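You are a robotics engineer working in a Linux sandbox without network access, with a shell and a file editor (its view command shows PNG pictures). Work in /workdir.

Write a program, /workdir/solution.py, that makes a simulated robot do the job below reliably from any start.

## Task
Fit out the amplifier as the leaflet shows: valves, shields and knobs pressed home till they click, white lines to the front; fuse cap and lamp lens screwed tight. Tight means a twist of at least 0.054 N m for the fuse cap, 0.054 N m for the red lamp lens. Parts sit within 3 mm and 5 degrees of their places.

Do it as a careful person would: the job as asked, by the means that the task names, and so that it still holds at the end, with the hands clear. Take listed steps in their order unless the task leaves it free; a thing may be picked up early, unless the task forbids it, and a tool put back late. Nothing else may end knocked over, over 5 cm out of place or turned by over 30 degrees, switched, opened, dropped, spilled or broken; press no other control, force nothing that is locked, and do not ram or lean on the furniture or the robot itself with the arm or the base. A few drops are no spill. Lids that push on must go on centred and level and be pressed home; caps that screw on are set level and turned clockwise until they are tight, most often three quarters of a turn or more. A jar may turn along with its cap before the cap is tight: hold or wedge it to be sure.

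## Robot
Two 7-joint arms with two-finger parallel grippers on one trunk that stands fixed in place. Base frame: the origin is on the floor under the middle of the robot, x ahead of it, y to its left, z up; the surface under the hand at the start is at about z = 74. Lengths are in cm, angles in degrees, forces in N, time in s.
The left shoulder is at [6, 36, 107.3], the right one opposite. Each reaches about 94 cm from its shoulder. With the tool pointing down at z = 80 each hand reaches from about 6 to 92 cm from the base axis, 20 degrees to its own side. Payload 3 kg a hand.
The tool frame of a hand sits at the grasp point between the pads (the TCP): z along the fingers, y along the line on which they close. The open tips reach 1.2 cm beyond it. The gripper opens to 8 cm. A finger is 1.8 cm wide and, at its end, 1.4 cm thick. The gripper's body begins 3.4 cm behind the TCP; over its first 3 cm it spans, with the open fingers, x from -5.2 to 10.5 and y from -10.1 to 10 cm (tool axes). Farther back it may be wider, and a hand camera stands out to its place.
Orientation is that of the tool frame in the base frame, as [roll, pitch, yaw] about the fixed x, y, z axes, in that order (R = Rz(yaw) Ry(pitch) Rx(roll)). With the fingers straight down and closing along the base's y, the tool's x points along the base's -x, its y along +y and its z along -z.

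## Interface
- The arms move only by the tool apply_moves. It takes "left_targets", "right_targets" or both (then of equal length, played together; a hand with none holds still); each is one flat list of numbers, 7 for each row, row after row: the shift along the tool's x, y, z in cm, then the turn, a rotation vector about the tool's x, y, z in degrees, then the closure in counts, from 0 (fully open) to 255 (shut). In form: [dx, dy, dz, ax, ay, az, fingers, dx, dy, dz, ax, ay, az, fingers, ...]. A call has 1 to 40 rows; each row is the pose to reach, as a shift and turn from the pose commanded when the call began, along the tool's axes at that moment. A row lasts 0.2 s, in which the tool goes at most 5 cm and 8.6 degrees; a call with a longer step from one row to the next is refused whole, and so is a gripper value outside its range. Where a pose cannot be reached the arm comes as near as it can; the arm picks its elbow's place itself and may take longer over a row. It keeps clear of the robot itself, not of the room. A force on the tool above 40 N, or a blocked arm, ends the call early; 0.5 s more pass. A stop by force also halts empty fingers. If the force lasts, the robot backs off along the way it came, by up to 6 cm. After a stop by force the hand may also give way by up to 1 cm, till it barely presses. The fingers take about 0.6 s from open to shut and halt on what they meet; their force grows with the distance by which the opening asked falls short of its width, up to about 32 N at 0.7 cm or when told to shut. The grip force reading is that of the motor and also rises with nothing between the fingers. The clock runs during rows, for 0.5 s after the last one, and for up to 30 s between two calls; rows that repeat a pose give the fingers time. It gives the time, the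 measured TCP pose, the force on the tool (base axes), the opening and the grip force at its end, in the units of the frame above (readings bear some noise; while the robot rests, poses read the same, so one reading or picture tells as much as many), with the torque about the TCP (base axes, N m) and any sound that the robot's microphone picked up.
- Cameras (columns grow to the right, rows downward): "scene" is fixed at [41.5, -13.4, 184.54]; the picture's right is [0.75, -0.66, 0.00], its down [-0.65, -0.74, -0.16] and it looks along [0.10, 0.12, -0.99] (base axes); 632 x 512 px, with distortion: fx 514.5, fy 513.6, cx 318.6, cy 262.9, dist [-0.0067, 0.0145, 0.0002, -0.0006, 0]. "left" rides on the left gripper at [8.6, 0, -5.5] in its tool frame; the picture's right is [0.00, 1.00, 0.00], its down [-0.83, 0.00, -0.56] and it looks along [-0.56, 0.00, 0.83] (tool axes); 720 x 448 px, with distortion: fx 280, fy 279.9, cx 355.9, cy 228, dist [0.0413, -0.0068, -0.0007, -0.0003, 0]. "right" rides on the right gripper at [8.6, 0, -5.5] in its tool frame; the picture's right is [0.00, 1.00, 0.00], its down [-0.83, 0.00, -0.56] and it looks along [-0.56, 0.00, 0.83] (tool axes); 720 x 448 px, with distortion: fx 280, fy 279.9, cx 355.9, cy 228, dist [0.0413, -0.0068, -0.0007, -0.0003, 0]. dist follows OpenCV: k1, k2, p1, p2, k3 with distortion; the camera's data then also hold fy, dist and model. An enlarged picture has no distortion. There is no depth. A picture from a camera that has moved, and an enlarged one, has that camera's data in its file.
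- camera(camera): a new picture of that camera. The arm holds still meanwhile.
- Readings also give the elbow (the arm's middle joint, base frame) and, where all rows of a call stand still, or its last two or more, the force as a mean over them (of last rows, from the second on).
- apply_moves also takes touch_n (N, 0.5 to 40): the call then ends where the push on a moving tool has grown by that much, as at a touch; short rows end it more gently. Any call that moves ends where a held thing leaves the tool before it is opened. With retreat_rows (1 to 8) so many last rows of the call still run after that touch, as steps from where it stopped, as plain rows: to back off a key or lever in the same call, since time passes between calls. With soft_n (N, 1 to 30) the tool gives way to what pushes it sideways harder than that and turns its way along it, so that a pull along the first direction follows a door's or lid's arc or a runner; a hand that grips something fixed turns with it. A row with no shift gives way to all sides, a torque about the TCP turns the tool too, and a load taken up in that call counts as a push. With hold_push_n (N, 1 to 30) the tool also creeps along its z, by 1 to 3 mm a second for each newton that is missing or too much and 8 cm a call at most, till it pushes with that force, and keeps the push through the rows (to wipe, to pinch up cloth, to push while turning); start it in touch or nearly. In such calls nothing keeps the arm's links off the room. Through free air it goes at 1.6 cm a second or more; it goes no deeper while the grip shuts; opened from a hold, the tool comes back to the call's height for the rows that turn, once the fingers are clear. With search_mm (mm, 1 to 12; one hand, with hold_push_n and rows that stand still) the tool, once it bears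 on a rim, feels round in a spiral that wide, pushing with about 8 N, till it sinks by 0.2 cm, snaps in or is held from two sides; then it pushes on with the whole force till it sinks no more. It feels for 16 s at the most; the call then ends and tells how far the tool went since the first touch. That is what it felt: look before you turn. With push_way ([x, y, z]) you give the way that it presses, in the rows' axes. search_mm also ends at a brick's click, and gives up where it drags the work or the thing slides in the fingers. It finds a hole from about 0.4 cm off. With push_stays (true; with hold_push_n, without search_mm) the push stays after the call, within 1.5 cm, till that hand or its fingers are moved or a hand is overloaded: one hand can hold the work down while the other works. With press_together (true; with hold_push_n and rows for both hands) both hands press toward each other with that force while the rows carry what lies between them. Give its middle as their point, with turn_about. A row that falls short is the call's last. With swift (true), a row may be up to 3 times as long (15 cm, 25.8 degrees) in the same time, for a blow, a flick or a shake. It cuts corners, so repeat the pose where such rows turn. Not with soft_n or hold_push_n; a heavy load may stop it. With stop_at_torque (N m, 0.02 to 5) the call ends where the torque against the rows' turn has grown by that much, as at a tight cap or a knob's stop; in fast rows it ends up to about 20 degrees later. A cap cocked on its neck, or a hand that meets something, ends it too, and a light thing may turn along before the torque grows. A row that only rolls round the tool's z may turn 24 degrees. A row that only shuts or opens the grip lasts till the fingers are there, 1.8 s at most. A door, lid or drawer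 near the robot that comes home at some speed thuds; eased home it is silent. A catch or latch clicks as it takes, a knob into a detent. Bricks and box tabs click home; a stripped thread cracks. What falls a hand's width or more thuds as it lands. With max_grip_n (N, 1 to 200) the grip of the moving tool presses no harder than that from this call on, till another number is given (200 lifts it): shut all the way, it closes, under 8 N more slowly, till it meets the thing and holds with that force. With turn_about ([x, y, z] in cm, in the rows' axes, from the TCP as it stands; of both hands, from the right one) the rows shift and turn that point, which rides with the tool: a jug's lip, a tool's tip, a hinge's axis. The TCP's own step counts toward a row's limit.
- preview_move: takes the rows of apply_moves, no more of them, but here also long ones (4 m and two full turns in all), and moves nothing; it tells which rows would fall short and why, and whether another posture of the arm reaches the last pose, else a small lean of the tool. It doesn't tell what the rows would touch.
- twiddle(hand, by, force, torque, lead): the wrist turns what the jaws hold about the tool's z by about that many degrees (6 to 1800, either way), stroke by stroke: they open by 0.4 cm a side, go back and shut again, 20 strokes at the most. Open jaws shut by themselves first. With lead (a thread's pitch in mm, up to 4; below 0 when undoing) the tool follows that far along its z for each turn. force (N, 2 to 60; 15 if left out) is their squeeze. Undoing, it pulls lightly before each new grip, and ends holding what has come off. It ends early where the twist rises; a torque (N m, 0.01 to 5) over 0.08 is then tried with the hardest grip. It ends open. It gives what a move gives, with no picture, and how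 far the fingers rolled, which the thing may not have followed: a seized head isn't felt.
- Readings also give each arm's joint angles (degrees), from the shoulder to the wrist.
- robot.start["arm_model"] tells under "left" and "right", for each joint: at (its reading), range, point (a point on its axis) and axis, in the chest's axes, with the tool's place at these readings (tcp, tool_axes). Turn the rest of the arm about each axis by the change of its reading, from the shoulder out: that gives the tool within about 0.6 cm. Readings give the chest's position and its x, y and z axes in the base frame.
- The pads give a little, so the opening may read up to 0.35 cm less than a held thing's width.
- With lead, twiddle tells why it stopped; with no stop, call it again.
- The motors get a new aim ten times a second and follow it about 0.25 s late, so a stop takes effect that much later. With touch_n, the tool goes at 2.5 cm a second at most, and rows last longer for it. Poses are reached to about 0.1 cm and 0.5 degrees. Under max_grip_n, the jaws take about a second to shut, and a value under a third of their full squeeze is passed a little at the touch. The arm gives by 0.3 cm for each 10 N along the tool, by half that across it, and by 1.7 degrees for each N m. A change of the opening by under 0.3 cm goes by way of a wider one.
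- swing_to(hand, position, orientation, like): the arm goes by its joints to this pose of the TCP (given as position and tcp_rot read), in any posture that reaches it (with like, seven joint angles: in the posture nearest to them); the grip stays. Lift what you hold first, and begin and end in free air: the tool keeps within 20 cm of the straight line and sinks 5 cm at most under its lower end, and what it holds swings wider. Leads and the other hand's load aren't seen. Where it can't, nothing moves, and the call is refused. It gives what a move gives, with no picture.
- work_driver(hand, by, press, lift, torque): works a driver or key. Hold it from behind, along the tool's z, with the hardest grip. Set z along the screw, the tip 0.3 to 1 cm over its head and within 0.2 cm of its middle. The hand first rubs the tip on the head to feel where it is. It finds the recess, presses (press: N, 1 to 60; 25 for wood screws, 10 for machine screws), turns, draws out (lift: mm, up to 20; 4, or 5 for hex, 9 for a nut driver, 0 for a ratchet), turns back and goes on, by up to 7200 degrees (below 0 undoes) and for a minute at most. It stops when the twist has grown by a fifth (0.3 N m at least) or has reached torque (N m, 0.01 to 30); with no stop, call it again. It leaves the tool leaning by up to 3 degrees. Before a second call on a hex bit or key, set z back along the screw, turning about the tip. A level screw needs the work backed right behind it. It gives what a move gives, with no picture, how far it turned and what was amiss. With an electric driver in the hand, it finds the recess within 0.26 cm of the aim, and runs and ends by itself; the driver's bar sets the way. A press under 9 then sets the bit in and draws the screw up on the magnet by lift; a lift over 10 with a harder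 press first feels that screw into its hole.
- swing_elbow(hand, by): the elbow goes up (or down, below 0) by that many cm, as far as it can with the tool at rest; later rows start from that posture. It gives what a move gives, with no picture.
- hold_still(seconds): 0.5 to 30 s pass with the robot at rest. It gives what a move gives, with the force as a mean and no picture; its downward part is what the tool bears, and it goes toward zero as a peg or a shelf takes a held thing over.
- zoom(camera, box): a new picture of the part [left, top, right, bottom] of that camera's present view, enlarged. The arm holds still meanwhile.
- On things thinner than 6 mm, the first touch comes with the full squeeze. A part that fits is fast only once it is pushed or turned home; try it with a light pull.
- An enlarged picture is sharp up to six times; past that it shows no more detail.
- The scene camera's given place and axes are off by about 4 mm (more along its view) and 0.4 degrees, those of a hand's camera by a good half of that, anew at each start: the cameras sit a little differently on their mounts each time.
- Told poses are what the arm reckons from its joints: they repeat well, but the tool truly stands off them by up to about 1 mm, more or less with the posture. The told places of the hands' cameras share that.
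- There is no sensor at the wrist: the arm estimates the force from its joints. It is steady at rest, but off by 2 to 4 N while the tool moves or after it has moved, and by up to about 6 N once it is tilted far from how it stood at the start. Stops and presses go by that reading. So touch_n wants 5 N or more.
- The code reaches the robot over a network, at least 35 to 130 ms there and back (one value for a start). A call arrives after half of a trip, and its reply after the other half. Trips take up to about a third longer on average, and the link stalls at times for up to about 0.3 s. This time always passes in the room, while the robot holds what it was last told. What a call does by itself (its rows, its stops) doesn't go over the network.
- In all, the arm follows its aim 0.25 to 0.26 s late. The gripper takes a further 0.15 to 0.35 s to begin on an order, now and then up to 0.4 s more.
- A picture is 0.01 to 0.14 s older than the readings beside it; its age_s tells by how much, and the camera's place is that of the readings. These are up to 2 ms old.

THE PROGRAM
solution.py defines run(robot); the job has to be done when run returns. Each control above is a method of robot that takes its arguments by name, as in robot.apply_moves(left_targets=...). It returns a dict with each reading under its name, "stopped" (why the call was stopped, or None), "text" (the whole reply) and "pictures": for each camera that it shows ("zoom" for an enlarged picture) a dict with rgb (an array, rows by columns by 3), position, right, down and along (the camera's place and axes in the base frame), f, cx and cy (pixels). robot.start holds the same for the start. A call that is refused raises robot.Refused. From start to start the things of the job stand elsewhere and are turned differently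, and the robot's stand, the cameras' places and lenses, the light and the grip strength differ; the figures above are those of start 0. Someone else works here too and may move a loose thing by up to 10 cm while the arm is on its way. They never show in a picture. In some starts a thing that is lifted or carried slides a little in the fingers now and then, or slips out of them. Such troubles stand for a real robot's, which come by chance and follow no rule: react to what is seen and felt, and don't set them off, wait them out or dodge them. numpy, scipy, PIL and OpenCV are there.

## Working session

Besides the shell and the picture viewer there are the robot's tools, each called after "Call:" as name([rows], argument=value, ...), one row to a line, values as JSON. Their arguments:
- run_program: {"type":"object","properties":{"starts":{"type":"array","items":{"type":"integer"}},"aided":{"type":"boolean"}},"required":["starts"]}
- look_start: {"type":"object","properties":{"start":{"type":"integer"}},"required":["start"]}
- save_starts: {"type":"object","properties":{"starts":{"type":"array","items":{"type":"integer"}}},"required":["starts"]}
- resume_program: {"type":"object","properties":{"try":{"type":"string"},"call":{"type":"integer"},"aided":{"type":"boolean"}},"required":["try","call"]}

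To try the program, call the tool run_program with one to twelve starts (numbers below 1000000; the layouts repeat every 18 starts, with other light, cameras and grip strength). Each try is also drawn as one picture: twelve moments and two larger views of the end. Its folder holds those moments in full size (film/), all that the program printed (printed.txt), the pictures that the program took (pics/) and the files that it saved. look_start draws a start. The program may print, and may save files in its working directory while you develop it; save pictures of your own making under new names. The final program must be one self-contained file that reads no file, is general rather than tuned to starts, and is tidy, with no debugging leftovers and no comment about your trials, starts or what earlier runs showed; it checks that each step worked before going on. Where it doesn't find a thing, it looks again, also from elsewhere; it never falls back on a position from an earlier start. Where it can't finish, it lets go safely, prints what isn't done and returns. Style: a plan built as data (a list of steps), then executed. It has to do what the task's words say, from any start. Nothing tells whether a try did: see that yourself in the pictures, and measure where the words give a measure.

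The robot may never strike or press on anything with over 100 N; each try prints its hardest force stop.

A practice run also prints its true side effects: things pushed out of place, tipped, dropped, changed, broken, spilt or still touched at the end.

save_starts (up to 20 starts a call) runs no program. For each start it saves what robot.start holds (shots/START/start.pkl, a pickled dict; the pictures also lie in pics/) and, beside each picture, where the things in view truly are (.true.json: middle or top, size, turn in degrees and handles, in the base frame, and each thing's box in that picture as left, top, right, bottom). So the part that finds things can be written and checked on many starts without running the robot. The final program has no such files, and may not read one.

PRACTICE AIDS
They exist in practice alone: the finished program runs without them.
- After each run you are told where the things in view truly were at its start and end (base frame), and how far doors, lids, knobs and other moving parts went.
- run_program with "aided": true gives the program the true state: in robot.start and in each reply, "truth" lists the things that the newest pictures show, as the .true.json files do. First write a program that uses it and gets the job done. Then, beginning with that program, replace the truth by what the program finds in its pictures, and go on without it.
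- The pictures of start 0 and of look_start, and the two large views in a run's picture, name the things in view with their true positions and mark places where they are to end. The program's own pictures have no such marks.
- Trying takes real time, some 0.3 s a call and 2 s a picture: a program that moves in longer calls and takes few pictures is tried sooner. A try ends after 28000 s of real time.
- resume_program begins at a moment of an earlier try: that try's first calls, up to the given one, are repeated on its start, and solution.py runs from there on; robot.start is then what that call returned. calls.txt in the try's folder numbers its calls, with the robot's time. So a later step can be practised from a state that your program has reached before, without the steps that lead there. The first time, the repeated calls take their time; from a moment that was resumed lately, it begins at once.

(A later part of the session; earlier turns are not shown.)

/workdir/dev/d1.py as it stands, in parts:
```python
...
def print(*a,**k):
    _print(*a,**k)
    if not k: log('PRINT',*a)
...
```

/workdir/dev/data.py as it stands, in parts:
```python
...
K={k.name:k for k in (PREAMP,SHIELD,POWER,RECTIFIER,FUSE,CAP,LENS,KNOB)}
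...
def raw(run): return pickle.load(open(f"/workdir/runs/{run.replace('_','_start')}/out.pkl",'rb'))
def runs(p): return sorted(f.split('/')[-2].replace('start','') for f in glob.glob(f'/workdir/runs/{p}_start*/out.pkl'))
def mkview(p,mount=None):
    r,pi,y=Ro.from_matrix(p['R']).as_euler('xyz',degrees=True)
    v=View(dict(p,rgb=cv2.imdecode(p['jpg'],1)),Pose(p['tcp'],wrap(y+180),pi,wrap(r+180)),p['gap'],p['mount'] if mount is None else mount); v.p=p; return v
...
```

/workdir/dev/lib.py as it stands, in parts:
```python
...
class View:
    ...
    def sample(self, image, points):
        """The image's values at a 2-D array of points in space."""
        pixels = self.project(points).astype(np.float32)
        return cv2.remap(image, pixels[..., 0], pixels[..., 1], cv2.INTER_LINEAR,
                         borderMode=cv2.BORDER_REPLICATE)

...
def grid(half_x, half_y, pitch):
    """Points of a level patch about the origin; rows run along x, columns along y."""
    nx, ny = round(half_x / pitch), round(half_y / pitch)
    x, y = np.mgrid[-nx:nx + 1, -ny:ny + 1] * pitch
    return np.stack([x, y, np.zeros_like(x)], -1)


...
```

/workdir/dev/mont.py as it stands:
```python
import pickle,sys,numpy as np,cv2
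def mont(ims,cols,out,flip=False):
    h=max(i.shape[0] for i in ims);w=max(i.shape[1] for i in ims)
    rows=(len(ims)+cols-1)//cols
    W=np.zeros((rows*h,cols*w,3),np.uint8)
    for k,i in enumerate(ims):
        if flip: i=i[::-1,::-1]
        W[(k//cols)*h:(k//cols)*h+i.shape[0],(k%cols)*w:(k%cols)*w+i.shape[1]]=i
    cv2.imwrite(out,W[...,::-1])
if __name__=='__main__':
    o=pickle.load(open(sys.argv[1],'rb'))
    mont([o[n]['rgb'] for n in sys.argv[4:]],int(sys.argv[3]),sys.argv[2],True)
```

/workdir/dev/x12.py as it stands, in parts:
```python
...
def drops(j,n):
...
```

View /workdir/v/a.png

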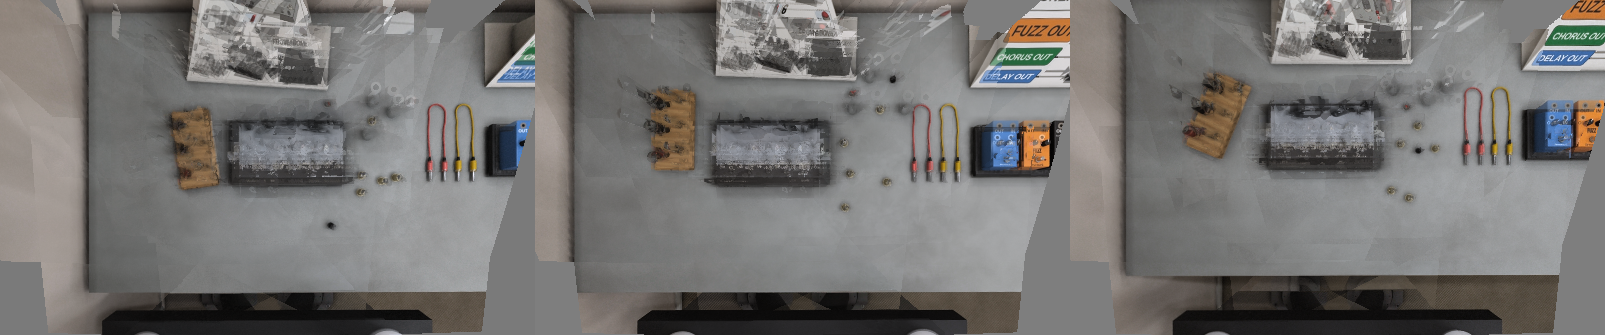

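```bash
cd /workdir/dev && cat > t17.py <<'EOF'
from data import *
from mont import mont
S=[]
for run in runs('023'):
    O=raw(run); st=[(i,p) for i,(n,p) in enumerate(O) if n=='state']
    for b,(i,s) in enumerate(st[1:]):
        for k,(kind,t,g) in enumerate(s['D']):
            V=[p for n,p in O if n.startswith('close%d.%d'%(b,k))]
            if t: S.append(dict(run=run,b=b,kind=kind,t=t,V=V,state=s))
pickle.dump(S,open('/workdir/survey/drops.pkl','wb'))
for k in K: print(k,[(i,s['t']['tilt'],round(s['t']['centre'][2]-74,1),len(s['V'])) for i,s in enumerate(S) if s['kind']==k])
ims=[]
for k in K:
    L=[s for s in S if s['kind']==k and s['V'] and 70<s['t']['tilt']<110 and s['run']!='023_17']
    L.sort(key=lambda s:s['t']['centre'][2]); s=L[0]; c=np.array(s['t']['centre']); h=K[k].height/2+.9
    v=mkview(s['V'][0]); im=np.clip(v.sample(v.rgb,grid(h,h,h/150)+c)*150,0,255).astype(np.uint8); ims.append(im)
mont(ims,4,'/workdir/v/a.png')
EOF
python3 t17.py
```

```text
preamp valve [(5, 91, 2.8, 0), (11, 91, 1.0, 3), (16, 91, 1.0, 3), (22, 90, 1.1, 3), (27, 91, 6.6, 3), (32, 90, 1.1, 3), (37, 90, 1.1, 0), (45, 91, 6.6, 3), (50, 91, 6.6, 0)]
shield [(0, 90, 1.5, 3), (6, 90, 7.1, 3), (13, 90, 1.5, 3), (17, 90, 1.5, 3), (24, 0, 2.9, 3), (28, 90, 1.5, 3), (34, 0, 2.9, 0), (40, 90, 1.5, 3), (47, 90, 1.5, 3)]
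power valve [(3, 92, 1.6, 2), (9, 92, 1.6, 3), (20, 92, 3.4, 3), (30, 93, 1.6, 3), (43, 92, 7.2, 3)]
rectifier [(15, 94, 1.6, 3), (26, 114, 8.3, 3), (36, 92, 7.2, 0), (49, 92, 1.6, 0)]
fuse [(4, 90, 0.3, 0), (10, 90, 0.3, 2), (21, 90, 0.3, 3), (31, 90, 0.3, 3), (44, 90, 0.3, 3)]
fuse cap [(2, 90, 0.9, 3), (8, 0, 1.0, 3), (19, 90, 6.5, 3), (42, 0, 1.0, 3)]
lamp lens []
knob [(1, 180, 0.8, 3), (7, 0, 0.8, 3), (12, 0, 6.4, 3), (14, 88, 1.0, 3), (18, 180, 0.8, 2), (23, 0, 0.8, 3), (25, 180, 6.4, 3), (29, 0, 0.8, 3), (33, 180, 0.8, 2), (35, 88, 1.0, 0), (38, 0, 0.8, 0), (39, 0, 0.8, 0), (41, 88, 6.6, 3), (46, 180, 6.4, 3), (48, 0, 0.8, 2)]Traceback (most recent call last):
  File "/workdir/dev/t17.py", line 15, in <module>
    L.sort(key=lambda s:s['t']['centre'][2]); s=L[0]; c=np.array(s['t']['centre']); h=K[k].height/2+.9
                                                ~^^^
IndexError: list index out of range
```

View /workdir/v/a.png

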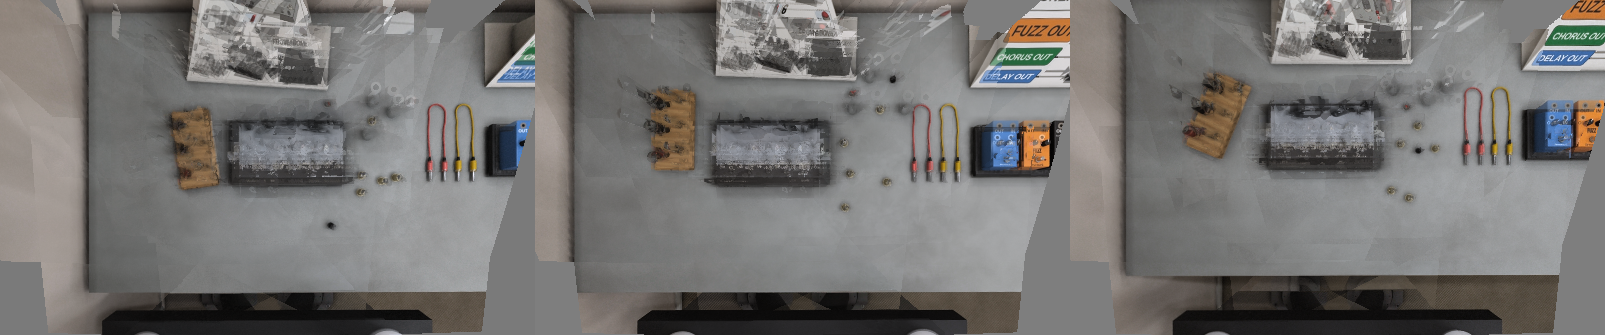

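```bash
cd /workdir && wc -l src/*.py && cat src/00_head.py src/05_kinds.py src/10_geom.py src/20_view.py
```

```text
   42 src/00_head.py
   26 src/05_kinds.py
   83 src/10_geom.py
  146 src/20_view.py
  144 src/25_amp.py
  102 src/27_room.py
  155 src/28_see.py
  238 src/30_arm.py
  126 src/40_grasp.py
  230 src/50_job.py
  140 src/60_fit.py
   40 src/90_plan.py
 1472 total
"""Fit out the valve amplifier in the order of its leaflet.

Lengths are in cm and angles in degrees. The amplifier's frame has x toward its back, y to
the left and z up from the table. A hand's attitude is a yaw about the vertical and a lean
about its closing axis; a positive lean tips the hand toward its camera's side.
"""
import math
import re
from dataclasses import dataclass, field, replace
from functools import cached_property

import cv2
import numpy as np
from scipy.optimize import least_squares
from scipy.spatial.transform import Rotation

TABLE = 74.0
UP = np.array([0.0, 0.0, 1.0])

# The hand, in tool axes. The pad's outline is that of its far side, as the camera sees it.
CAMERA = np.array([8.6, 0.0, -5.5])
FULL_GAP = 8.0
FULL_SQUEEZE = 200
PAD_HALF_WIDTH = 0.872
PAD_OUTLINE = ((-0.565, 0.7), (-0.565, 0), (0.085, 0), (0.31, 0.16), (0.55, 0), (0.8, 0),
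               (1.03, 0.035), (1.38, 0.135), (1.67, 0.295), (1.85, 0.7))

# The amplifier.
DECK = 5.6
VALVE_ROW, FRONT_ROW = -0.6, -6.9
PREAMP_SOCKETS = (14.0, 8.6, 3.2)
OCTAL_SOCKETS = (-2.7, -8.4, -14.1)
SHAFTS = (14.0, 9.3, 4.6, -0.1, -4.8)
PILOT_LAMP, FUSE_HOLDER = -9.5, -14.2
PREAMP_FACE, OCTAL_FACE = 6.42, 7.1
PANEL_EDGE = -3.95
LABELS = ([(-4.8, y) for y in SHAFTS + (PILOT_LAMP, FUSE_HOLDER)]
          + [(-3.3, y) for y in PREAMP_SOCKETS + OCTAL_SOCKETS])


class Trouble(Exception):
    """A step did not work as it should."""


@dataclass(frozen=True)
class Kind:
    """A sort of part. Heights on it are above its foot, those of its foot above the table."""
    name: str
    radius: float
    height: float
    tips: float             # where the fingertips end on it
    keyed: bool             # whether it has a white line
    mouth: float            # its foot as it meets its place
    entered: float          # its foot once it is in far enough to be let go
    home: float             # its foot once it is fitted
    push: float             # the hardest push that fitting it may take, in N
    squeeze: float = FULL_SQUEEZE


PREAMP = Kind("preamp valve", 1.05, 5.3, 2.4, True, 7.1, 6.8, 5.7, 17.0)
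SHIELD = Kind("shield", 1.45, 5.8, 3.7, False, 11.0, 7.7, 5.8, 10.0)
POWER = Kind("power valve", 1.5, 10.2, 6.8, True, 7.1, 6.85, 5.7, 26.0)
RECTIFIER = Kind("rectifier", 1.5, 8.6, 5.2, True, 7.1, 6.85, 5.7, 26.0)
FUSE = Kind("fuse", 0.3, 3.2, 1.7, False, 7.8, 6.85, 6.3, 6.0, squeeze=12.0)
CAP = Kind("fuse cap", 0.9, 2.0, 0.4, False, 8.8, 7.72, 7.2, 5.0)
LENS = Kind("lamp lens", 0.85, 2.0, 0.25, False, 7.4, 6.54, 6.0, 5.0)
KNOB = Kind("knob", 1.05, 1.6, 0.25, True, 7.0, 6.5, 5.9, 11.0)
LOOSE_KINDS = (SHIELD, KNOB, CAP, LENS)


# ---------------------------------------------------------------- geometry

def about_z(angle):
    c, s = math.cos(math.radians(angle)), math.sin(math.radians(angle))
    return np.array([[c, -s, 0], [s, c, 0], [0, 0, 1.0]])


def about_y(angle):
    c, s = math.cos(math.radians(angle)), math.sin(math.radians(angle))
    return np.array([[c, 0, s], [0, 1.0, 0], [-s, 0, c]])


def wrap(angle):
    return (angle + 180.0) % 360.0 - 180.0


def unit(v):
    return v / np.maximum(np.linalg.norm(v, axis=-1, keepdims=True), 1e-9)


def bearing(v):
    return math.degrees(math.atan2(v[1], v[0]))


def heading(angle):
    angle = np.radians(angle)
    return np.stack([np.cos(angle), np.sin(angle), np.zeros_like(angle)], -1)


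@dataclass(frozen=True)
class Frame:
    """A level frame: its origin and its turn about the vertical."""
    origin: np.ndarray
    yaw: float = 0.0

    def to_base(self, points):
        return np.asarray(points, float) @ about_z(self.yaw).T + self.origin

    def from_base(self, points):
        return (np.asarray(points, float) - self.origin) @ about_z(self.yaw)

    def at(self, x, y, z):
        return Frame(self.to_base([x, y, z]), self.yaw)


BASE = Frame(np.zeros(3))


@dataclass(frozen=True)
class Pose:
    """A hand's pose. The yaw is not wrapped: it tells how far the wrist is wound."""
    point: np.ndarray
    yaw: float = 0.0
    lean: float = 0.0
    roll: float = 0.0

    @cached_property
    def axes(self):
        c, s = math.cos(math.radians(self.roll)), math.sin(math.radians(self.roll))
        return about_z(self.yaw) @ about_y(-self.lean) @ np.array([[-1, 0, 0], [0, c, -s], [0, -s, -c]])

    def shifted(self, shift):
        return replace(self, point=self.point + shift)

    def raised(self, height):
        return self.shifted(UP * height)

    def toward(self, other, share):
        return Pose(self.point + share * (other.point - self.point),
                    self.yaw + share * (other.yaw - self.yaw),
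                    self.lean + share * (other.lean - self.lean),
                    self.roll + share * (other.roll - self.roll))

    def turned(self, pivot, angle):
        return replace(self, point=pivot + about_z(angle) @ (self.point - pivot), yaw=self.yaw + angle)

    def to_base(self, points):
        return np.asarray(points, float) @ self.axes.T + self.point

    def from_base(self, points):
        return (np.asarray(points, float) - self.point) @ self.axes


# ---------------------------------------------------------------- pictures

CAMERA_AXES = about_y(-34.2) @ about_z(90.0)


class View:
    """A picture, levelled in brightness and tint, and the hand and camera that took it."""

    def __init__(self, picture, hand, gap, mount):
        self.hand, self.gap = hand, gap
        rgb = np.asarray(picture["rgb"], np.float32)
        some = rgb[::4, ::4].reshape(-1, 3) + 1.0
        level = np.percentile(some.mean(-1), 75)
        tint = np.median(some / some.mean(-1, keepdims=True), 0)
        self.rgb = rgb / (max(level, 4.0) * np.clip(tint, 0.88, 1.12)).astype(np.float32)
        self.gray = self.rgb.mean(-1)
        self.shade = np.log(self.gray + 0.08)
        self.red = (self.rgb[..., 0] - self.rgb[..., 1]) / (3 * self.gray + 0.3)
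        self.yellow = (self.rgb[..., 1] - self.rgb[..., 2]) / (3 * self.gray + 0.3)
        self.size = np.array(self.gray.shape[::-1])
        self.focal = np.array([picture["f"], picture.get("fy", picture["f"])])
        self.centre = np.array([picture["cx"], picture["cy"]])
        self.dist = np.array(picture.get("dist", np.zeros(5)), float)
        self.remount(mount)

    def remount(self, mount):
        """Place the camera on the hand, off its nominal seat by a shift and a turn in tool axes."""
        self.eye = self.hand.to_base(CAMERA + mount[:3])
        self.axes = self.hand.axes @ cv2.Rodrigues(np.radians(mount[3:]))[0] @ CAMERA_AXES

    def project(self, points):
        local = (np.asarray(points, float) - self.eye) @ self.axes
        depth = np.maximum(local[..., 2], 0.01)
        x, y = np.clip(local[..., 0] / depth, -1.7, 1.7), np.clip(local[..., 1] / depth, -1.7, 1.7)
        k1, k2, p1, p2, k3 = self.dist
        r2 = x * x + y * y
        k = 1 + r2 * (k1 + r2 * (k2 + r2 * k3))
        bent = np.stack([x * k + 2 * p1 * x * y + p2 * (r2 + 2 * x * x),
                         y * k + p1 * (r2 + 2 * y * y) + 2 * p2 * x * y], -1)
        return bent * self.focal + self.centre

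    def shows(self, points, margin=2):
        pixels = self.project(points)
        return ((pixels >= margin) & (pixels <= self.size - 1 - margin)).all(-1)

    def sample(self, image, points):
        """The image's values at a 2-D array of points in space."""
        pixels = self.project(points).astype(np.float32)
        return cv2.remap(image, pixels[..., 0], pixels[..., 1], cv2.INTER_LINEAR,
                         borderMode=cv2.BORDER_REPLICATE)

    def unhidden(self, shapes=()):
        """A picture that is 1 where neither the fingers nor some convex shapes are in the way."""
        mask = np.ones(self.gray.shape, np.float32)
        mask[[0, -1]] = mask[:, [0, -1]] = 0
        finger = np.array([(x, self.gap / 2 + y, z) for x in (-1.05, 1.05)
                           for y, z in ((-0.1, 1.3), (1.7, 1.3), (2.9, -2.0), (2.9, -5.0), (-0.1, -5.0))])
        for shape in (*shapes, *(self.hand.to_base(finger * (1, side, 1)) for side in (-1, 1))):
            cv2.fillConvexPoly(mask, cv2.convexHull(self.project(shape).astype(np.int32)), 0)
        return mask

    def pixel_size(self, point):
        return float(np.linalg.norm(point - self.eye) / self.focal[0])


def grid(half_x, half_y, pitch):
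    """Points of a level patch about the origin; rows run along x, columns along y."""
    nx, ny = round(half_x / pitch), round(half_y / pitch)
    x, y = np.mgrid[-nx:nx + 1, -ny:ny + 1] * pitch
    return np.stack([x, y, np.zeros_like(x)], -1)


def disc(points, centre, radius, soft):
    """1 inside a disc and 0 outside it, with a soft edge."""
    distance = np.hypot(points[..., 0] - centre[0], points[..., 1] - centre[1])
    return np.clip((radius - distance) / soft + 0.5, 0, 1)


def correlate(image, pattern, mask=None):
    mask = None if mask is None else mask.astype(np.float32)
    scores = cv2.matchTemplate(image.astype(np.float32), pattern.astype(np.float32),
                               cv2.TM_CCOEFF_NORMED, mask=mask)
    return np.where(np.abs(scores) <= 1.001, scores, 0.0)


def peak(scores):
    """The best score and its offset from the middle of the map, to a fraction of a cell."""
    i, j = np.unravel_index(np.argmax(scores), scores.shape)
    if min(i, j) == 0 or i == scores.shape[0] - 1 or j == scores.shape[1] - 1:
        return 0.0, np.zeros(2)
    fine = [0.5 * (a - c) / min(a - 2 * b + c, -1e-9)
            for a, b, c in (scores[i - 1:i + 2, j], scores[i, j - 1:j + 2])]
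    return float(scores[i, j]), np.array([i, j]) + fine - (np.array(scores.shape) - 1) / 2


def lathe(profile):
    """Points of a round shape about the z axis, given as pairs of a radius and a height."""
    return np.vstack([heading(np.arange(0.0, 360, 10)) * radius + UP * z for radius, z in profile])


def find_edges(view, image, free, shape, span):
    """Probe across a convex shape's outline for the places where the image falls most steeply.

    Gives weights that mix the shape's points into the probed ones, and for each of these the
    outward way, the edge's pixel and the fall there.
    """
    pixels = view.project(shape)
    size = view.pixel_size(shape.mean(0))
    corners = cv2.convexHull(pixels.astype(np.float32), returnPoints=False).ravel()
    sides = pixels[np.roll(corners, -1)] - pixels[corners]
    run = np.r_[0, np.cumsum(np.linalg.norm(sides, axis=1))]
    side, share = np.divmod(np.interp((np.arange(120) + 0.5) / 120 * run[-1], run, np.arange(len(run))), 1)
    side = side.astype(int)
    ends = np.eye(len(shape))
    mix = ends[corners[side]] * (1 - share[:, None]) + ends[np.roll(corners, -1)[side]] * share[:, None]
    outward = unit(sides[side] @ [[0, -1], [1, 0]])
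    steps = np.arange(-span / size - 4, span / size + 4, 0.25)
    probes = ((mix @ pixels)[:, None] + steps[:, None] * outward[:, None]).astype(np.float32)
    profile = cv2.remap(cv2.GaussianBlur(image, (0, 0), 1.0), probes, None, cv2.INTER_LINEAR)
    seen = cv2.remap(free, probes, None, cv2.INTER_NEAREST).all(1)
    steep = cv2.GaussianBlur(profile[:, 8:-16] - profile[:, 16:-8], (9, 1), 2.0)
    rows, best = np.arange(len(mix)), steep.argmax(1)
    fall = profile[rows, best] - profile[rows, best + 24]
    return mix[seen], outward[seen], probes[rows, best + 12][seen], fall[seen]


def fit_outline(sights, shape, guess, span, contrast):
    """Fit a convex shape(p) to its outline in sights, each a view, an image and a mask.

    The images are brighter inside the outline. Gives p and the share of the outline that agrees.
    """
    p = np.array(guess, float)
    for span in (span, span / 2, span / 4, 0.05):
        edges = [(view, *find_edges(view, image, free, shape(p), span)) for view, image, free in sights]

        def errors(q):
            misses = [((mix @ view.project(shape(q)) - pixels) * outward).sum(1)[fall > contrast]
                      * view.pixel_size(shape(p).mean(0)) for view, mix, outward, pixels, fall in edges]
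            return np.concatenate(misses + [0.01 * (q - guess)])

        fit = least_squares(errors, p, loss="cauchy", f_scale=max(span / 6, 0.025))
        p = fit.x
    grain = max(0.05, 0.8 * sights[0][0].pixel_size(shape(p).mean(0)))
    return p, np.sum(np.abs(fit.fun[:-len(p)]) < grain) / (120 * len(sights))
```

```bash
cd /workdir && cat src/25_amp.py src/27_room.py
```

```text
# ---------------------------------------------------------------- seeing the amplifier

MARK_PITCH = 0.025


@dataclass
class Mark:
    """A flat pattern at a known place on the amplifier."""
    place: tuple
    pattern: np.ndarray
    mask: np.ndarray = None


def pin_holes(points, y, octal, soft):
    ring, hole = (0.875, 0.135) if octal else (0.595, 0.077)
    angles = np.arange(8) * 45.0 + 22.5 if octal else np.arange(-4, 5) * 36.0
    return sum(disc(points, way * ring + [0, y, 0], hole, soft) for way in heading(angles))


def socket_marks():
    marks = []
    for octal, sockets, face, inner, outer in ((False, PREAMP_SOCKETS, PREAMP_FACE, 0.4, 0.78),
                                               (True, OCTAL_SOCKETS, OCTAL_FACE, 0.62, 1.2)):
        points = grid(outer, outer, MARK_PITCH)
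        radius = np.linalg.norm(points, axis=-1)
        pattern = 1 - pin_holes(points, 0.0, octal, 0.06)
        marks += [Mark((VALVE_ROW, y, face), pattern, (radius > inner) & (radius < outer))
                  for y in sockets]
    return marks


def label_marks(views, amp):
    """Learn the look of the deck's lettering, which stays in sight when the sockets are full."""
    marks = []
    for x, y in LABELS:
        points = amp.at(x, y, DECK).to_base(grid(0.5, 1.9, MARK_PITCH))
        patches = [view.sample(view.gray, points) for view in views if view.shows(points).all()]
        if len(patches) >= 2:
            patches = [(p - p.mean()) / (p.std() + 1e-6) for p in patches]
            marks.append(Mark((x, y, DECK), np.median(patches, 0)))
    return marks


def sight(view, image, frame, mark, slack, least):
    """The pixel at which a mark is seen that should lie at a frame's origin, or None."""
    half = (np.array(mark.pattern.shape) - 1) / 2 * MARK_PITCH
    if not view.shows(frame.to_base(grid(*half, 0.25))).all():
        return None
    patch = view.sample(image, frame.to_base(grid(*(half + slack), MARK_PITCH)))
    score, offset = peak(correlate(patch, mark.pattern, mark.mask))
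    return view.project(frame.to_base([*(offset * MARK_PITCH), 0])) if score > least else None


def sight_marks(view, amp, marks, slack):
    """Pairs of a mark's place on the amplifier and the pixel at which the view shows it."""
    pairs = [(mark.place, sight(view, view.gray, amp.at(*mark.place), mark, slack, 0.72))
             for mark in marks]
    return [(place, pixel) for place, pixel in pairs if pixel is not None]


def sight_pads(view, slack):
    """Pairs of a wide open finger pad's place in the room and the pixel at which it is seen."""
    pairs = []
    for side in (-1, 1):
        pattern = np.ones(grid(1.2, 0.45, MARK_PITCH / 4).shape[:2], np.float32)
        corners = ((np.array(PAD_OUTLINE) - (0.3, 0.1)) * (1, side) + (1.2, 0.45)) * 4 / MARK_PITCH
        cv2.fillPoly(pattern, [np.round(corners[:, ::-1]).astype(np.int32)], 0)
        place = view.hand.to_base([-PAD_HALF_WIDTH, side * (FULL_GAP / 2 + 0.1), 0.3])
        mark = Mark(place, cv2.blur(pattern, (5, 5))[::4, ::4])
        face = Pose(place, view.hand.yaw, view.hand.lean + 90)
        pairs.append((place, sight(view, np.clip(view.rgb.max(-1), 0.3, 0.6), face, mark, slack, 0.9)))
    return [(place, pixel) for place, pixel in pairs if pixel is not None]


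def sighting_errors(view, frame, sightings):
    places = frame.to_base([place for place, _ in sightings])
    misses = view.project(places) - [pixel for _, pixel in sightings]
    return (misses * ((places - view.eye) @ view.axes[:, 2:]) / view.focal).ravel()


def spot_amplifier(view, around):
    """Search a wide view for the amplifier; gives its frame, or None."""
    pitch = 0.2
    strip, tops = grid(5.6, 18.0, pitch) + [-3.6, 0, 0], grid(2.0, 7.8, pitch)
    panel = (strip[..., 0] < PANEL_EDGE) & (np.abs(strip[..., 1]) < 16.7)
    deck = 1.0 - panel + sum(disc(strip, (FRONT_ROW, y), 0.6, pitch) for y in SHAFTS)
    sockets = sum(disc(tops, (0, y), 1.5, pitch) - 2 * disc(tops, (0, y), 0.45, pitch)
                  - pin_holes(tops, y, True, pitch) for y in (-5.7, 0.0, 5.7))
    image = np.log(view.gray + 0.1)
    best, found = 1.15, None
    for yaw in np.arange(-30.0, 31.0, 2.5):
        frame = Frame(np.array([around[0], around[1], TABLE]), yaw)
        scores = 0
        for pattern, place in ((deck, (-3.6, 0, DECK)),
                               (sockets, (VALVE_ROW, OCTAL_SOCKETS[1], OCTAL_FACE))):
            half = (np.array(pattern.shape) - 1) / 2 * pitch + [18, 24]
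            patch = view.sample(image, frame.at(*place).to_base(grid(*half, pitch)))
            scores = scores + correlate(patch, pattern)
        score, offset = peak(scores)
        if score > best:
            best, found = score, frame.at(*(offset * pitch), 0)
    return found


def refit_amplifier(view, amp, marks, slack=0.6):
    """The amplifier's frame as one view shows it, or None if it is not about where expected."""
    sightings = sight_marks(view, amp, marks, slack)
    if len(sightings) < 3:
        return None

    def frame(p):
        return Frame(amp.origin + p[:3], amp.yaw + p[3])

    def errors(p):
        return np.append(sighting_errors(view, frame(p), sightings), p * [0.01, 0.01, 0.05, 0.02])

    fit = least_squares(errors, np.zeros(4), loss="soft_l1", f_scale=0.015)
    return frame(fit.x) if np.median(np.abs(fit.fun[:-4])) < 0.04 else None


def calibrate(amp_views, pad_views, amp, mount):
    """Solve for the amplifier's frame and for how the camera sits on its mount."""
    marks = socket_marks()
    for slack in (0.9, 0.3):
        sockets = [(view, seen) for view in amp_views if (seen := sight_marks(view, amp, marks, slack))]
        pads = [(view, seen) for view in pad_views if (seen := sight_pads(view, slack))]
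        if len(sockets) < 4 or max((len(seen) for _, seen in pads), default=0) < 2:
            raise Trouble("the sockets or the fingers are not seen clearly")

        def errors(p):
            for view in amp_views + pad_views:
                view.remount(p[:6])
            return np.concatenate([sighting_errors(view, Frame(p[6:9], p[9]), s) for view, s in sockets]
                                  + [2 * sighting_errors(view, BASE, s) for view, s in pads]
                                  + [p[:6] * 0.03, [(p[8] - TABLE) * 0.05]])

        fit = least_squares(errors, np.r_[mount, amp.origin, amp.yaw], loss="soft_l1", f_scale=0.03)
        mount, amp = fit.x[:6], Frame(fit.x[6:9], fit.x[9])
        misfit = np.median(np.abs(errors(fit.x)))
    if misfit > 0.05:
        raise Trouble("the views of the amplifier do not agree")
    return amp, mount


# ---------------------------------------------------------------- what stands on the table

RACK_TOP = 1.8
RACK_PLACES = ([(PREAMP, a, 0.0, 1.1) for a in (0.0, 7.0, 14.0)]
               + [(POWER, a, 6.0, 0.4) for a in (5.8, 12.8)]
               + [(RECTIFIER, -1.2, 6.0, 0.4), (FUSE, -4.2, 0.0, 0.3)])
RACK_MIDDLE, RACK_HALF = (5.8, 3.0), (11.5, 5.6)

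# Middle of the top (x, y, z), half length, half width and corner radius.
AMP_SOLIDS = ([((0, 0, DECK), 9.4, 16.8, 0), ((6.6, 0, 10.3), 0, 0, 1.75),
               ((6.5, 8.5, 11.0), 1.3, 3.3, 0), ((6.5, 8.5, 10.4), 2.5, 2.5, 0),
               ((6.5, -9.5, 12.0), 1.3, 4.2, 0), ((6.5, -9.5, 11.3), 2.5, 3.3, 0),
               ((FRONT_ROW, PILOT_LAMP, 7.4), 0, 0, 0.55),
               ((FRONT_ROW, FUSE_HOLDER, 7.8), 0, 0, 0.6), ((FRONT_ROW, FUSE_HOLDER, 7.1), 0, 0, 0.9)]
              + [((VALVE_ROW, y, 7.1), 0, 0, 1.5) for y in PREAMP_SOCKETS + OCTAL_SOCKETS]
              + [((FRONT_ROW, y, 7.0), 0, 0, 0.3) for y in SHAFTS])
AMPLE_ROOM = 1.5


@dataclass(eq=False)
class Part:
    """A part, its foot and its turn; at a turn of 0 its white line faces the robot."""
    kind: Kind
    foot: np.ndarray
    turn: float = 0.0
    fitted: bool = False

    @property
    def frame(self):
        return Frame(self.foot, self.turn)

    @property
    def top(self):
        return self.foot + UP * self.kind.height

    @property
    def shape(self):
        return self.foot + lathe([(self.kind.radius + 0.3, z) for z in (0.0, self.kind.height)])


@dataclass(frozen=True)
class Solid:
    """An upright block with rounded corners; its frame lies in the middle of its top."""
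    frame: Frame
    half_x: float
    half_y: float
    radius: float

    def distance(self, points):
        local = self.frame.from_base(points)
        over = np.abs(local[..., :2]) - (self.half_x, self.half_y)
        side = np.linalg.norm(np.maximum(over, 0), axis=-1) + np.minimum(over.max(-1), 0) - self.radius
        outside = np.hypot(np.maximum(side, 0), np.maximum(local[..., 2], 0))
        return outside + np.minimum(np.maximum(side, local[..., 2]), 0)


@dataclass
class Room:
    amp: Frame = None
    rack: Frame = None
    leaflet: Frame = None
    parts: list = field(default_factory=list)
    clutter: list = field(default_factory=list)

    def loose(self, kind):
        return [part for part in self.parts if part.kind is kind and not part.fitted]

    def move_rack(self, rack):
        """Note a new place of the rack, and of the parts that stand in it."""
        for part in self.parts:
            if part.kind not in LOOSE_KINDS and not part.fitted:
                part.foot = rack.to_base(self.rack.from_base(part.foot))
                part.turn += rack.yaw - self.rack.yaw
        self.rack = rack

    def solids(self, without=None):
        if self.amp is None:
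            return [Solid(Frame(np.array([70.0, 0.0, TABLE + 18])), 40, 60, 0)]
        solids = [Solid(self.amp.at(*top), *plan) for top, *plan in AMP_SOLIDS]
        solids += [Solid(Frame(part.top), 0, 0, part.kind.radius)
                   for part in self.parts if part is not without]
        if self.rack:
            solids.append(Solid(self.rack.at(*RACK_MIDDLE, RACK_TOP), *RACK_HALF, 0))
        if self.leaflet:
            solids += [Solid(self.leaflet.at(10 + 0.5 * (z - 2), 0, z), 10, 21.2, 0)
                       for z in (2, 4, 6, 9, 12, 16, 20, 24, 28)]
        return solids + self.clutter


def clearance(centres, radii, solids):
    """For each row of balls, the least room that is left to the table and to the solids."""
    room = np.minimum(centres[..., 2] - radii - TABLE, AMPLE_ROOM)
    low = centres[..., 2] - radii - AMPLE_ROOM
    for solid in solids:
        x, y, top = solid.frame.origin
        span = math.hypot(solid.half_x, solid.half_y) + solid.radius + AMPLE_ROOM + radii
        near = (low < top) & (np.abs(centres[..., 0] - x) < span) & (np.abs(centres[..., 1] - y) < span)
        rows, columns = np.nonzero(near)
        room[near] = np.minimum(room[near], solid.distance(centres[near]) - radii[columns])
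    return room.min(-1)
```

```bash
cd /workdir && cat src/28_see.py
```

```text
# ---------------------------------------------------------------- seeing the other things

MAP_PITCH = 0.15
TABLE_MAP = grid(33.0, 60.0, MAP_PITCH) + (68.0, -2.0, TABLE)


def mosaic(views, image_name, points):
    """What most of the views show at a 2-D array of points."""
    layers = np.ma.array([view.sample(getattr(view, image_name), points) for view in views],
                         mask=[view.sample(view.unhidden(), points) < 1 for view in views])
    return np.ma.median(layers, 0).filled(np.ma.median(layers))


def turned_map(image, frame, half_x, half_y):
    """A part of an image of the table, laid out along a frame."""
    cells = (frame.to_base(grid(half_x, half_y, MAP_PITCH)) - TABLE_MAP[0, 0]) / MAP_PITCH
    return cv2.remap(image.astype(np.float32), cells[..., 1::-1].astype(np.float32), None,
                     cv2.INTER_LINEAR, borderMode=cv2.BORDER_REPLICATE)


def best_box(image, around, half, box, yaws, prepare=lambda patch: patch):
    """The mean and the frame of the box that is brightest in an image of the table."""
    found = []
    for yaw in yaws:
        frame = Frame(np.array([*around, TABLE]), yaw)
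        size = [2 * round(length / MAP_PITCH) + 1 for length in box]
        means = cv2.blur(prepare(turned_map(image, frame, *half)), size[::-1], borderType=cv2.BORDER_CONSTANT)
        mean, offset = peak(means)
        found.append((mean, frame.at(*(offset * MAP_PITCH), 0)))
    return max(found, key=lambda pair: pair[0])


def spot_leaflet(views, amp):
    """The middle of the leaflet's lower edge, or None."""
    def step_up(patch):
        return np.clip(np.roll(patch, -3, 0) - np.maximum(np.roll(patch, 3, 0), -0.1), 0, 0.3)

    shade = mosaic(views, "shade", TABLE_MAP + 0.2 * UP)
    mean, frame = best_box(shade - np.median(shade), amp.to_base([22, 0, 0])[:2], (11, 42), (0.15, 20.8),
                           np.arange(-35.0, 36), step_up)
    return frame if mean > 0.13 else None


def spot_rack(views):
    points = TABLE_MAP + RACK_TOP * UP
    wood = (mosaic(views, "red", points) > 0.06) & (mosaic(views, "yellow", points) > 0.06)
    mean, frame = best_box(wood, (68, 25), (42, 42), RACK_HALF, np.arange(-80.0, 81, 2))
    return frame.at(-RACK_MIDDLE[0], -RACK_MIDDLE[1], 0) if mean > 0.5 else None


def fit_rack(views, rack, in_the_way, span):
    """The rack's frame as the views show it, or None if it is not about where expected."""
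    corners = np.array([(x, y, 0) for x in (-1, 1) for y in (-1, 1)]) * (*np.subtract(RACK_HALF, 0.5), 0)
    block = (corners[:, None] + lathe(((0.5, 0.0), (0.5, RACK_TOP)))[::3]).reshape(-1, 3) + (*RACK_MIDDLE, 0)

    def frame(p):
        return Frame(rack.origin + (p[0], p[1], 0), rack.yaw + p[2])

    sights = [(view, np.minimum(view.red, view.yellow), view.unhidden(in_the_way)) for view in views]
    p, share = fit_outline(sights, lambda p: frame(p).to_base(block), np.zeros(3), span, 0.04)
    return frame(p) if share > 0.2 else None


def spot_clutter(views, known):
    """Solids for the gaudy things that lie about: low ones for leads, tall ones for the rest."""
    points = TABLE_MAP + 0.4 * UP
    gaudy = np.hypot(mosaic(views, "red", points), mosaic(views, "yellow", points)) > 0.17
    for solid in known:
        gaudy &= solid.distance(TABLE_MAP) > 2.5
    count, labels = cv2.connectedComponents(cv2.dilate(gaudy.astype(np.uint8), np.ones((5, 5), np.uint8)))
    solids = []
    for blob in (np.uint8(labels == label) for label in range(1, count)):
        middle, size, yaw = cv2.minAreaRect(np.argwhere(blob))
        half = np.array(size) * MAP_PITCH / 2
        if half.max() > 4.0:
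            bulky = cv2.erode(blob, np.ones((24, 24), np.uint8)).any()
            top = TABLE_MAP[0, 0] + (*np.multiply(middle, MAP_PITCH), 8.0 if bulky else 1.5)
            half += 2.5 if bulky else np.where(half == half.max(), 3.0, -0.3)
            solids.append(Solid(Frame(top, yaw), *half, 0))
    return solids


def ring_means(image, inner, outer, sectors):
    """About each point of a map, the means over the sectors of a ring, sorted."""
    points = grid(outer, outer, MAP_PITCH)
    radius = np.linalg.norm(points, axis=-1)
    sector = (np.arctan2(points[..., 1], points[..., 0]) / (2 * np.pi) % 1 * sectors).astype(int)
    kernels = [(radius >= inner) & (radius <= outer) & (sector == k) for k in range(sectors)]
    return np.sort([cv2.filter2D(image, -1, kernel / kernel.sum()) for kernel in kernels], 0)


def likeness(view, kind, points):
    """How much each point of the table looks as if such a part stood on it; 1 is plainly so."""
    points = points + UP * {CAP: 1.3, LENS: 1.5}.get(kind, kind.height)
    shade, red, yellow = (view.sample(image, points) for image in (view.shade, view.red, view.yellow))
    if kind is KNOB:
        signs = [(ring_means(yellow, 0.85, 1.15, 4)[1] - ring_means(yellow, 0, 0.6, 1)[0]) / 0.025,
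                 (ring_means(shade, 0.9, 1.2, 4)[:2].mean(0) - ring_means(shade, 0.2, 0.75, 4)[1]) / 0.4]
    elif kind is SHIELD:
        signs = [(ring_means(shade, 0.85, 1.25, 6)[0] - ring_means(shade, 0, 0.45, 1)[0]) / 1.0,
                 (0.07 - ring_means(yellow + red, 0, 1.2, 1)[0]) / 0.03]
    elif kind is CAP:
        signs = [(ring_means(shade, 1.4, 1.9, 6)[1] - ring_means(shade, 0.3, 0.75, 6)[-1]) / 0.6,
                 (0.06 - ring_means(np.abs(yellow + red), 0, 1.2, 1)[0]) / 0.03]
    else:
        signs = [(ring_means(red, 0, 0.55, 4)[0] - 1.5 * ring_means(red, 1.1, 1.6, 8)[-1]) / 0.3]
    seen = cv2.erode(view.sample(view.unhidden(), points), np.ones((13, 13), np.uint8)) == 1
    return np.clip(np.min(signs, 0), 0, 1.3) * seen


def spot_parts(views, kind, solids):
    """Places on the table that look like such a part from two sides, with scores, best first."""
    maps = np.sort([cv2.dilate(likeness(view, kind, TABLE_MAP), np.ones((3, 3), np.uint8))
                    for view in views], 0)
    scores = cv2.GaussianBlur(0.25 * maps[-1] + 0.55 * maps[-2] + 0.2 * maps[-3:][0], (0, 0), 0.8)
    found = []
    while scores.max() > 0.3:
        cell = np.unravel_index(scores.argmax(), scores.shape)
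        if all(solid.distance(TABLE_MAP[cell]) > 0.4 for solid in solids):
            found.append((float(scores[cell]), TABLE_MAP[cell]))
        scores[np.linalg.norm(TABLE_MAP - TABLE_MAP[cell], axis=-1) < 2 * kind.radius] = 0
    return found


OUTLINES = {KNOB: ((0.88, 1.6),), SHIELD: ((0.7, 5.8),), CAP: ((0.88, 0.0), (0.88, 1.9), (0.8, 2.0)),
            LENS: ((0.76, 1.1), (0.71, 1.45), (0.54, 1.74), (0.3, 1.93), (0.02, 2.0))}


def line_turn(views, top):
    """The turn of the white line on a knob's top, and how many times brighter than the top it is."""
    angles = np.arange(0.0, 360, 0.5)
    spokes = top + heading(angles + 180)[:, None] * np.linspace(0.3, 0.75, 12)[:, None]
    light = sum((view.sample(view.gray, spokes).mean(1) for view in views if view.shows(spokes).all()),
                np.full(len(angles), 1e-3))
    near = np.abs(wrap(angles - angles[light.argmax()])) < 40
    line = near & (light >= (light.max() + np.median(light)) / 2)
    return bearing(line @ heading(angles)), light.max() / np.median(light)


def fit_part(view, kind, near, reach=1.6):
    """The foot and turn of such a part standing near a place, or None."""
    points = grid(reach + 2.0, reach + 2.0, MAP_PITCH) + near
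    scores = cv2.GaussianBlur(likeness(view, kind, points), (0, 0), 1.0)
    scores[np.linalg.norm(points - near, axis=-1) > reach] = 0
    if scores.max() < 0.25:
        return None
    rough = points[np.unravel_index(scores.argmax(), scores.shape)]
    shape = rough + lathe(OUTLINES[kind])
    sights = [(view, view.red if kind is LENS else -view.shade, view.unhidden())]
    shift, share = fit_outline(sights, lambda p: shape + (*p, 0), np.zeros(2), 0.3, 0.15)
    foot = rough + (*shift, 0)
    turn, contrast = line_turn([view], foot + UP * kind.height) if kind.keyed else (0.0, np.inf)
    return Frame(foot, turn) if share > 0.45 and contrast > 1.5 else None
```

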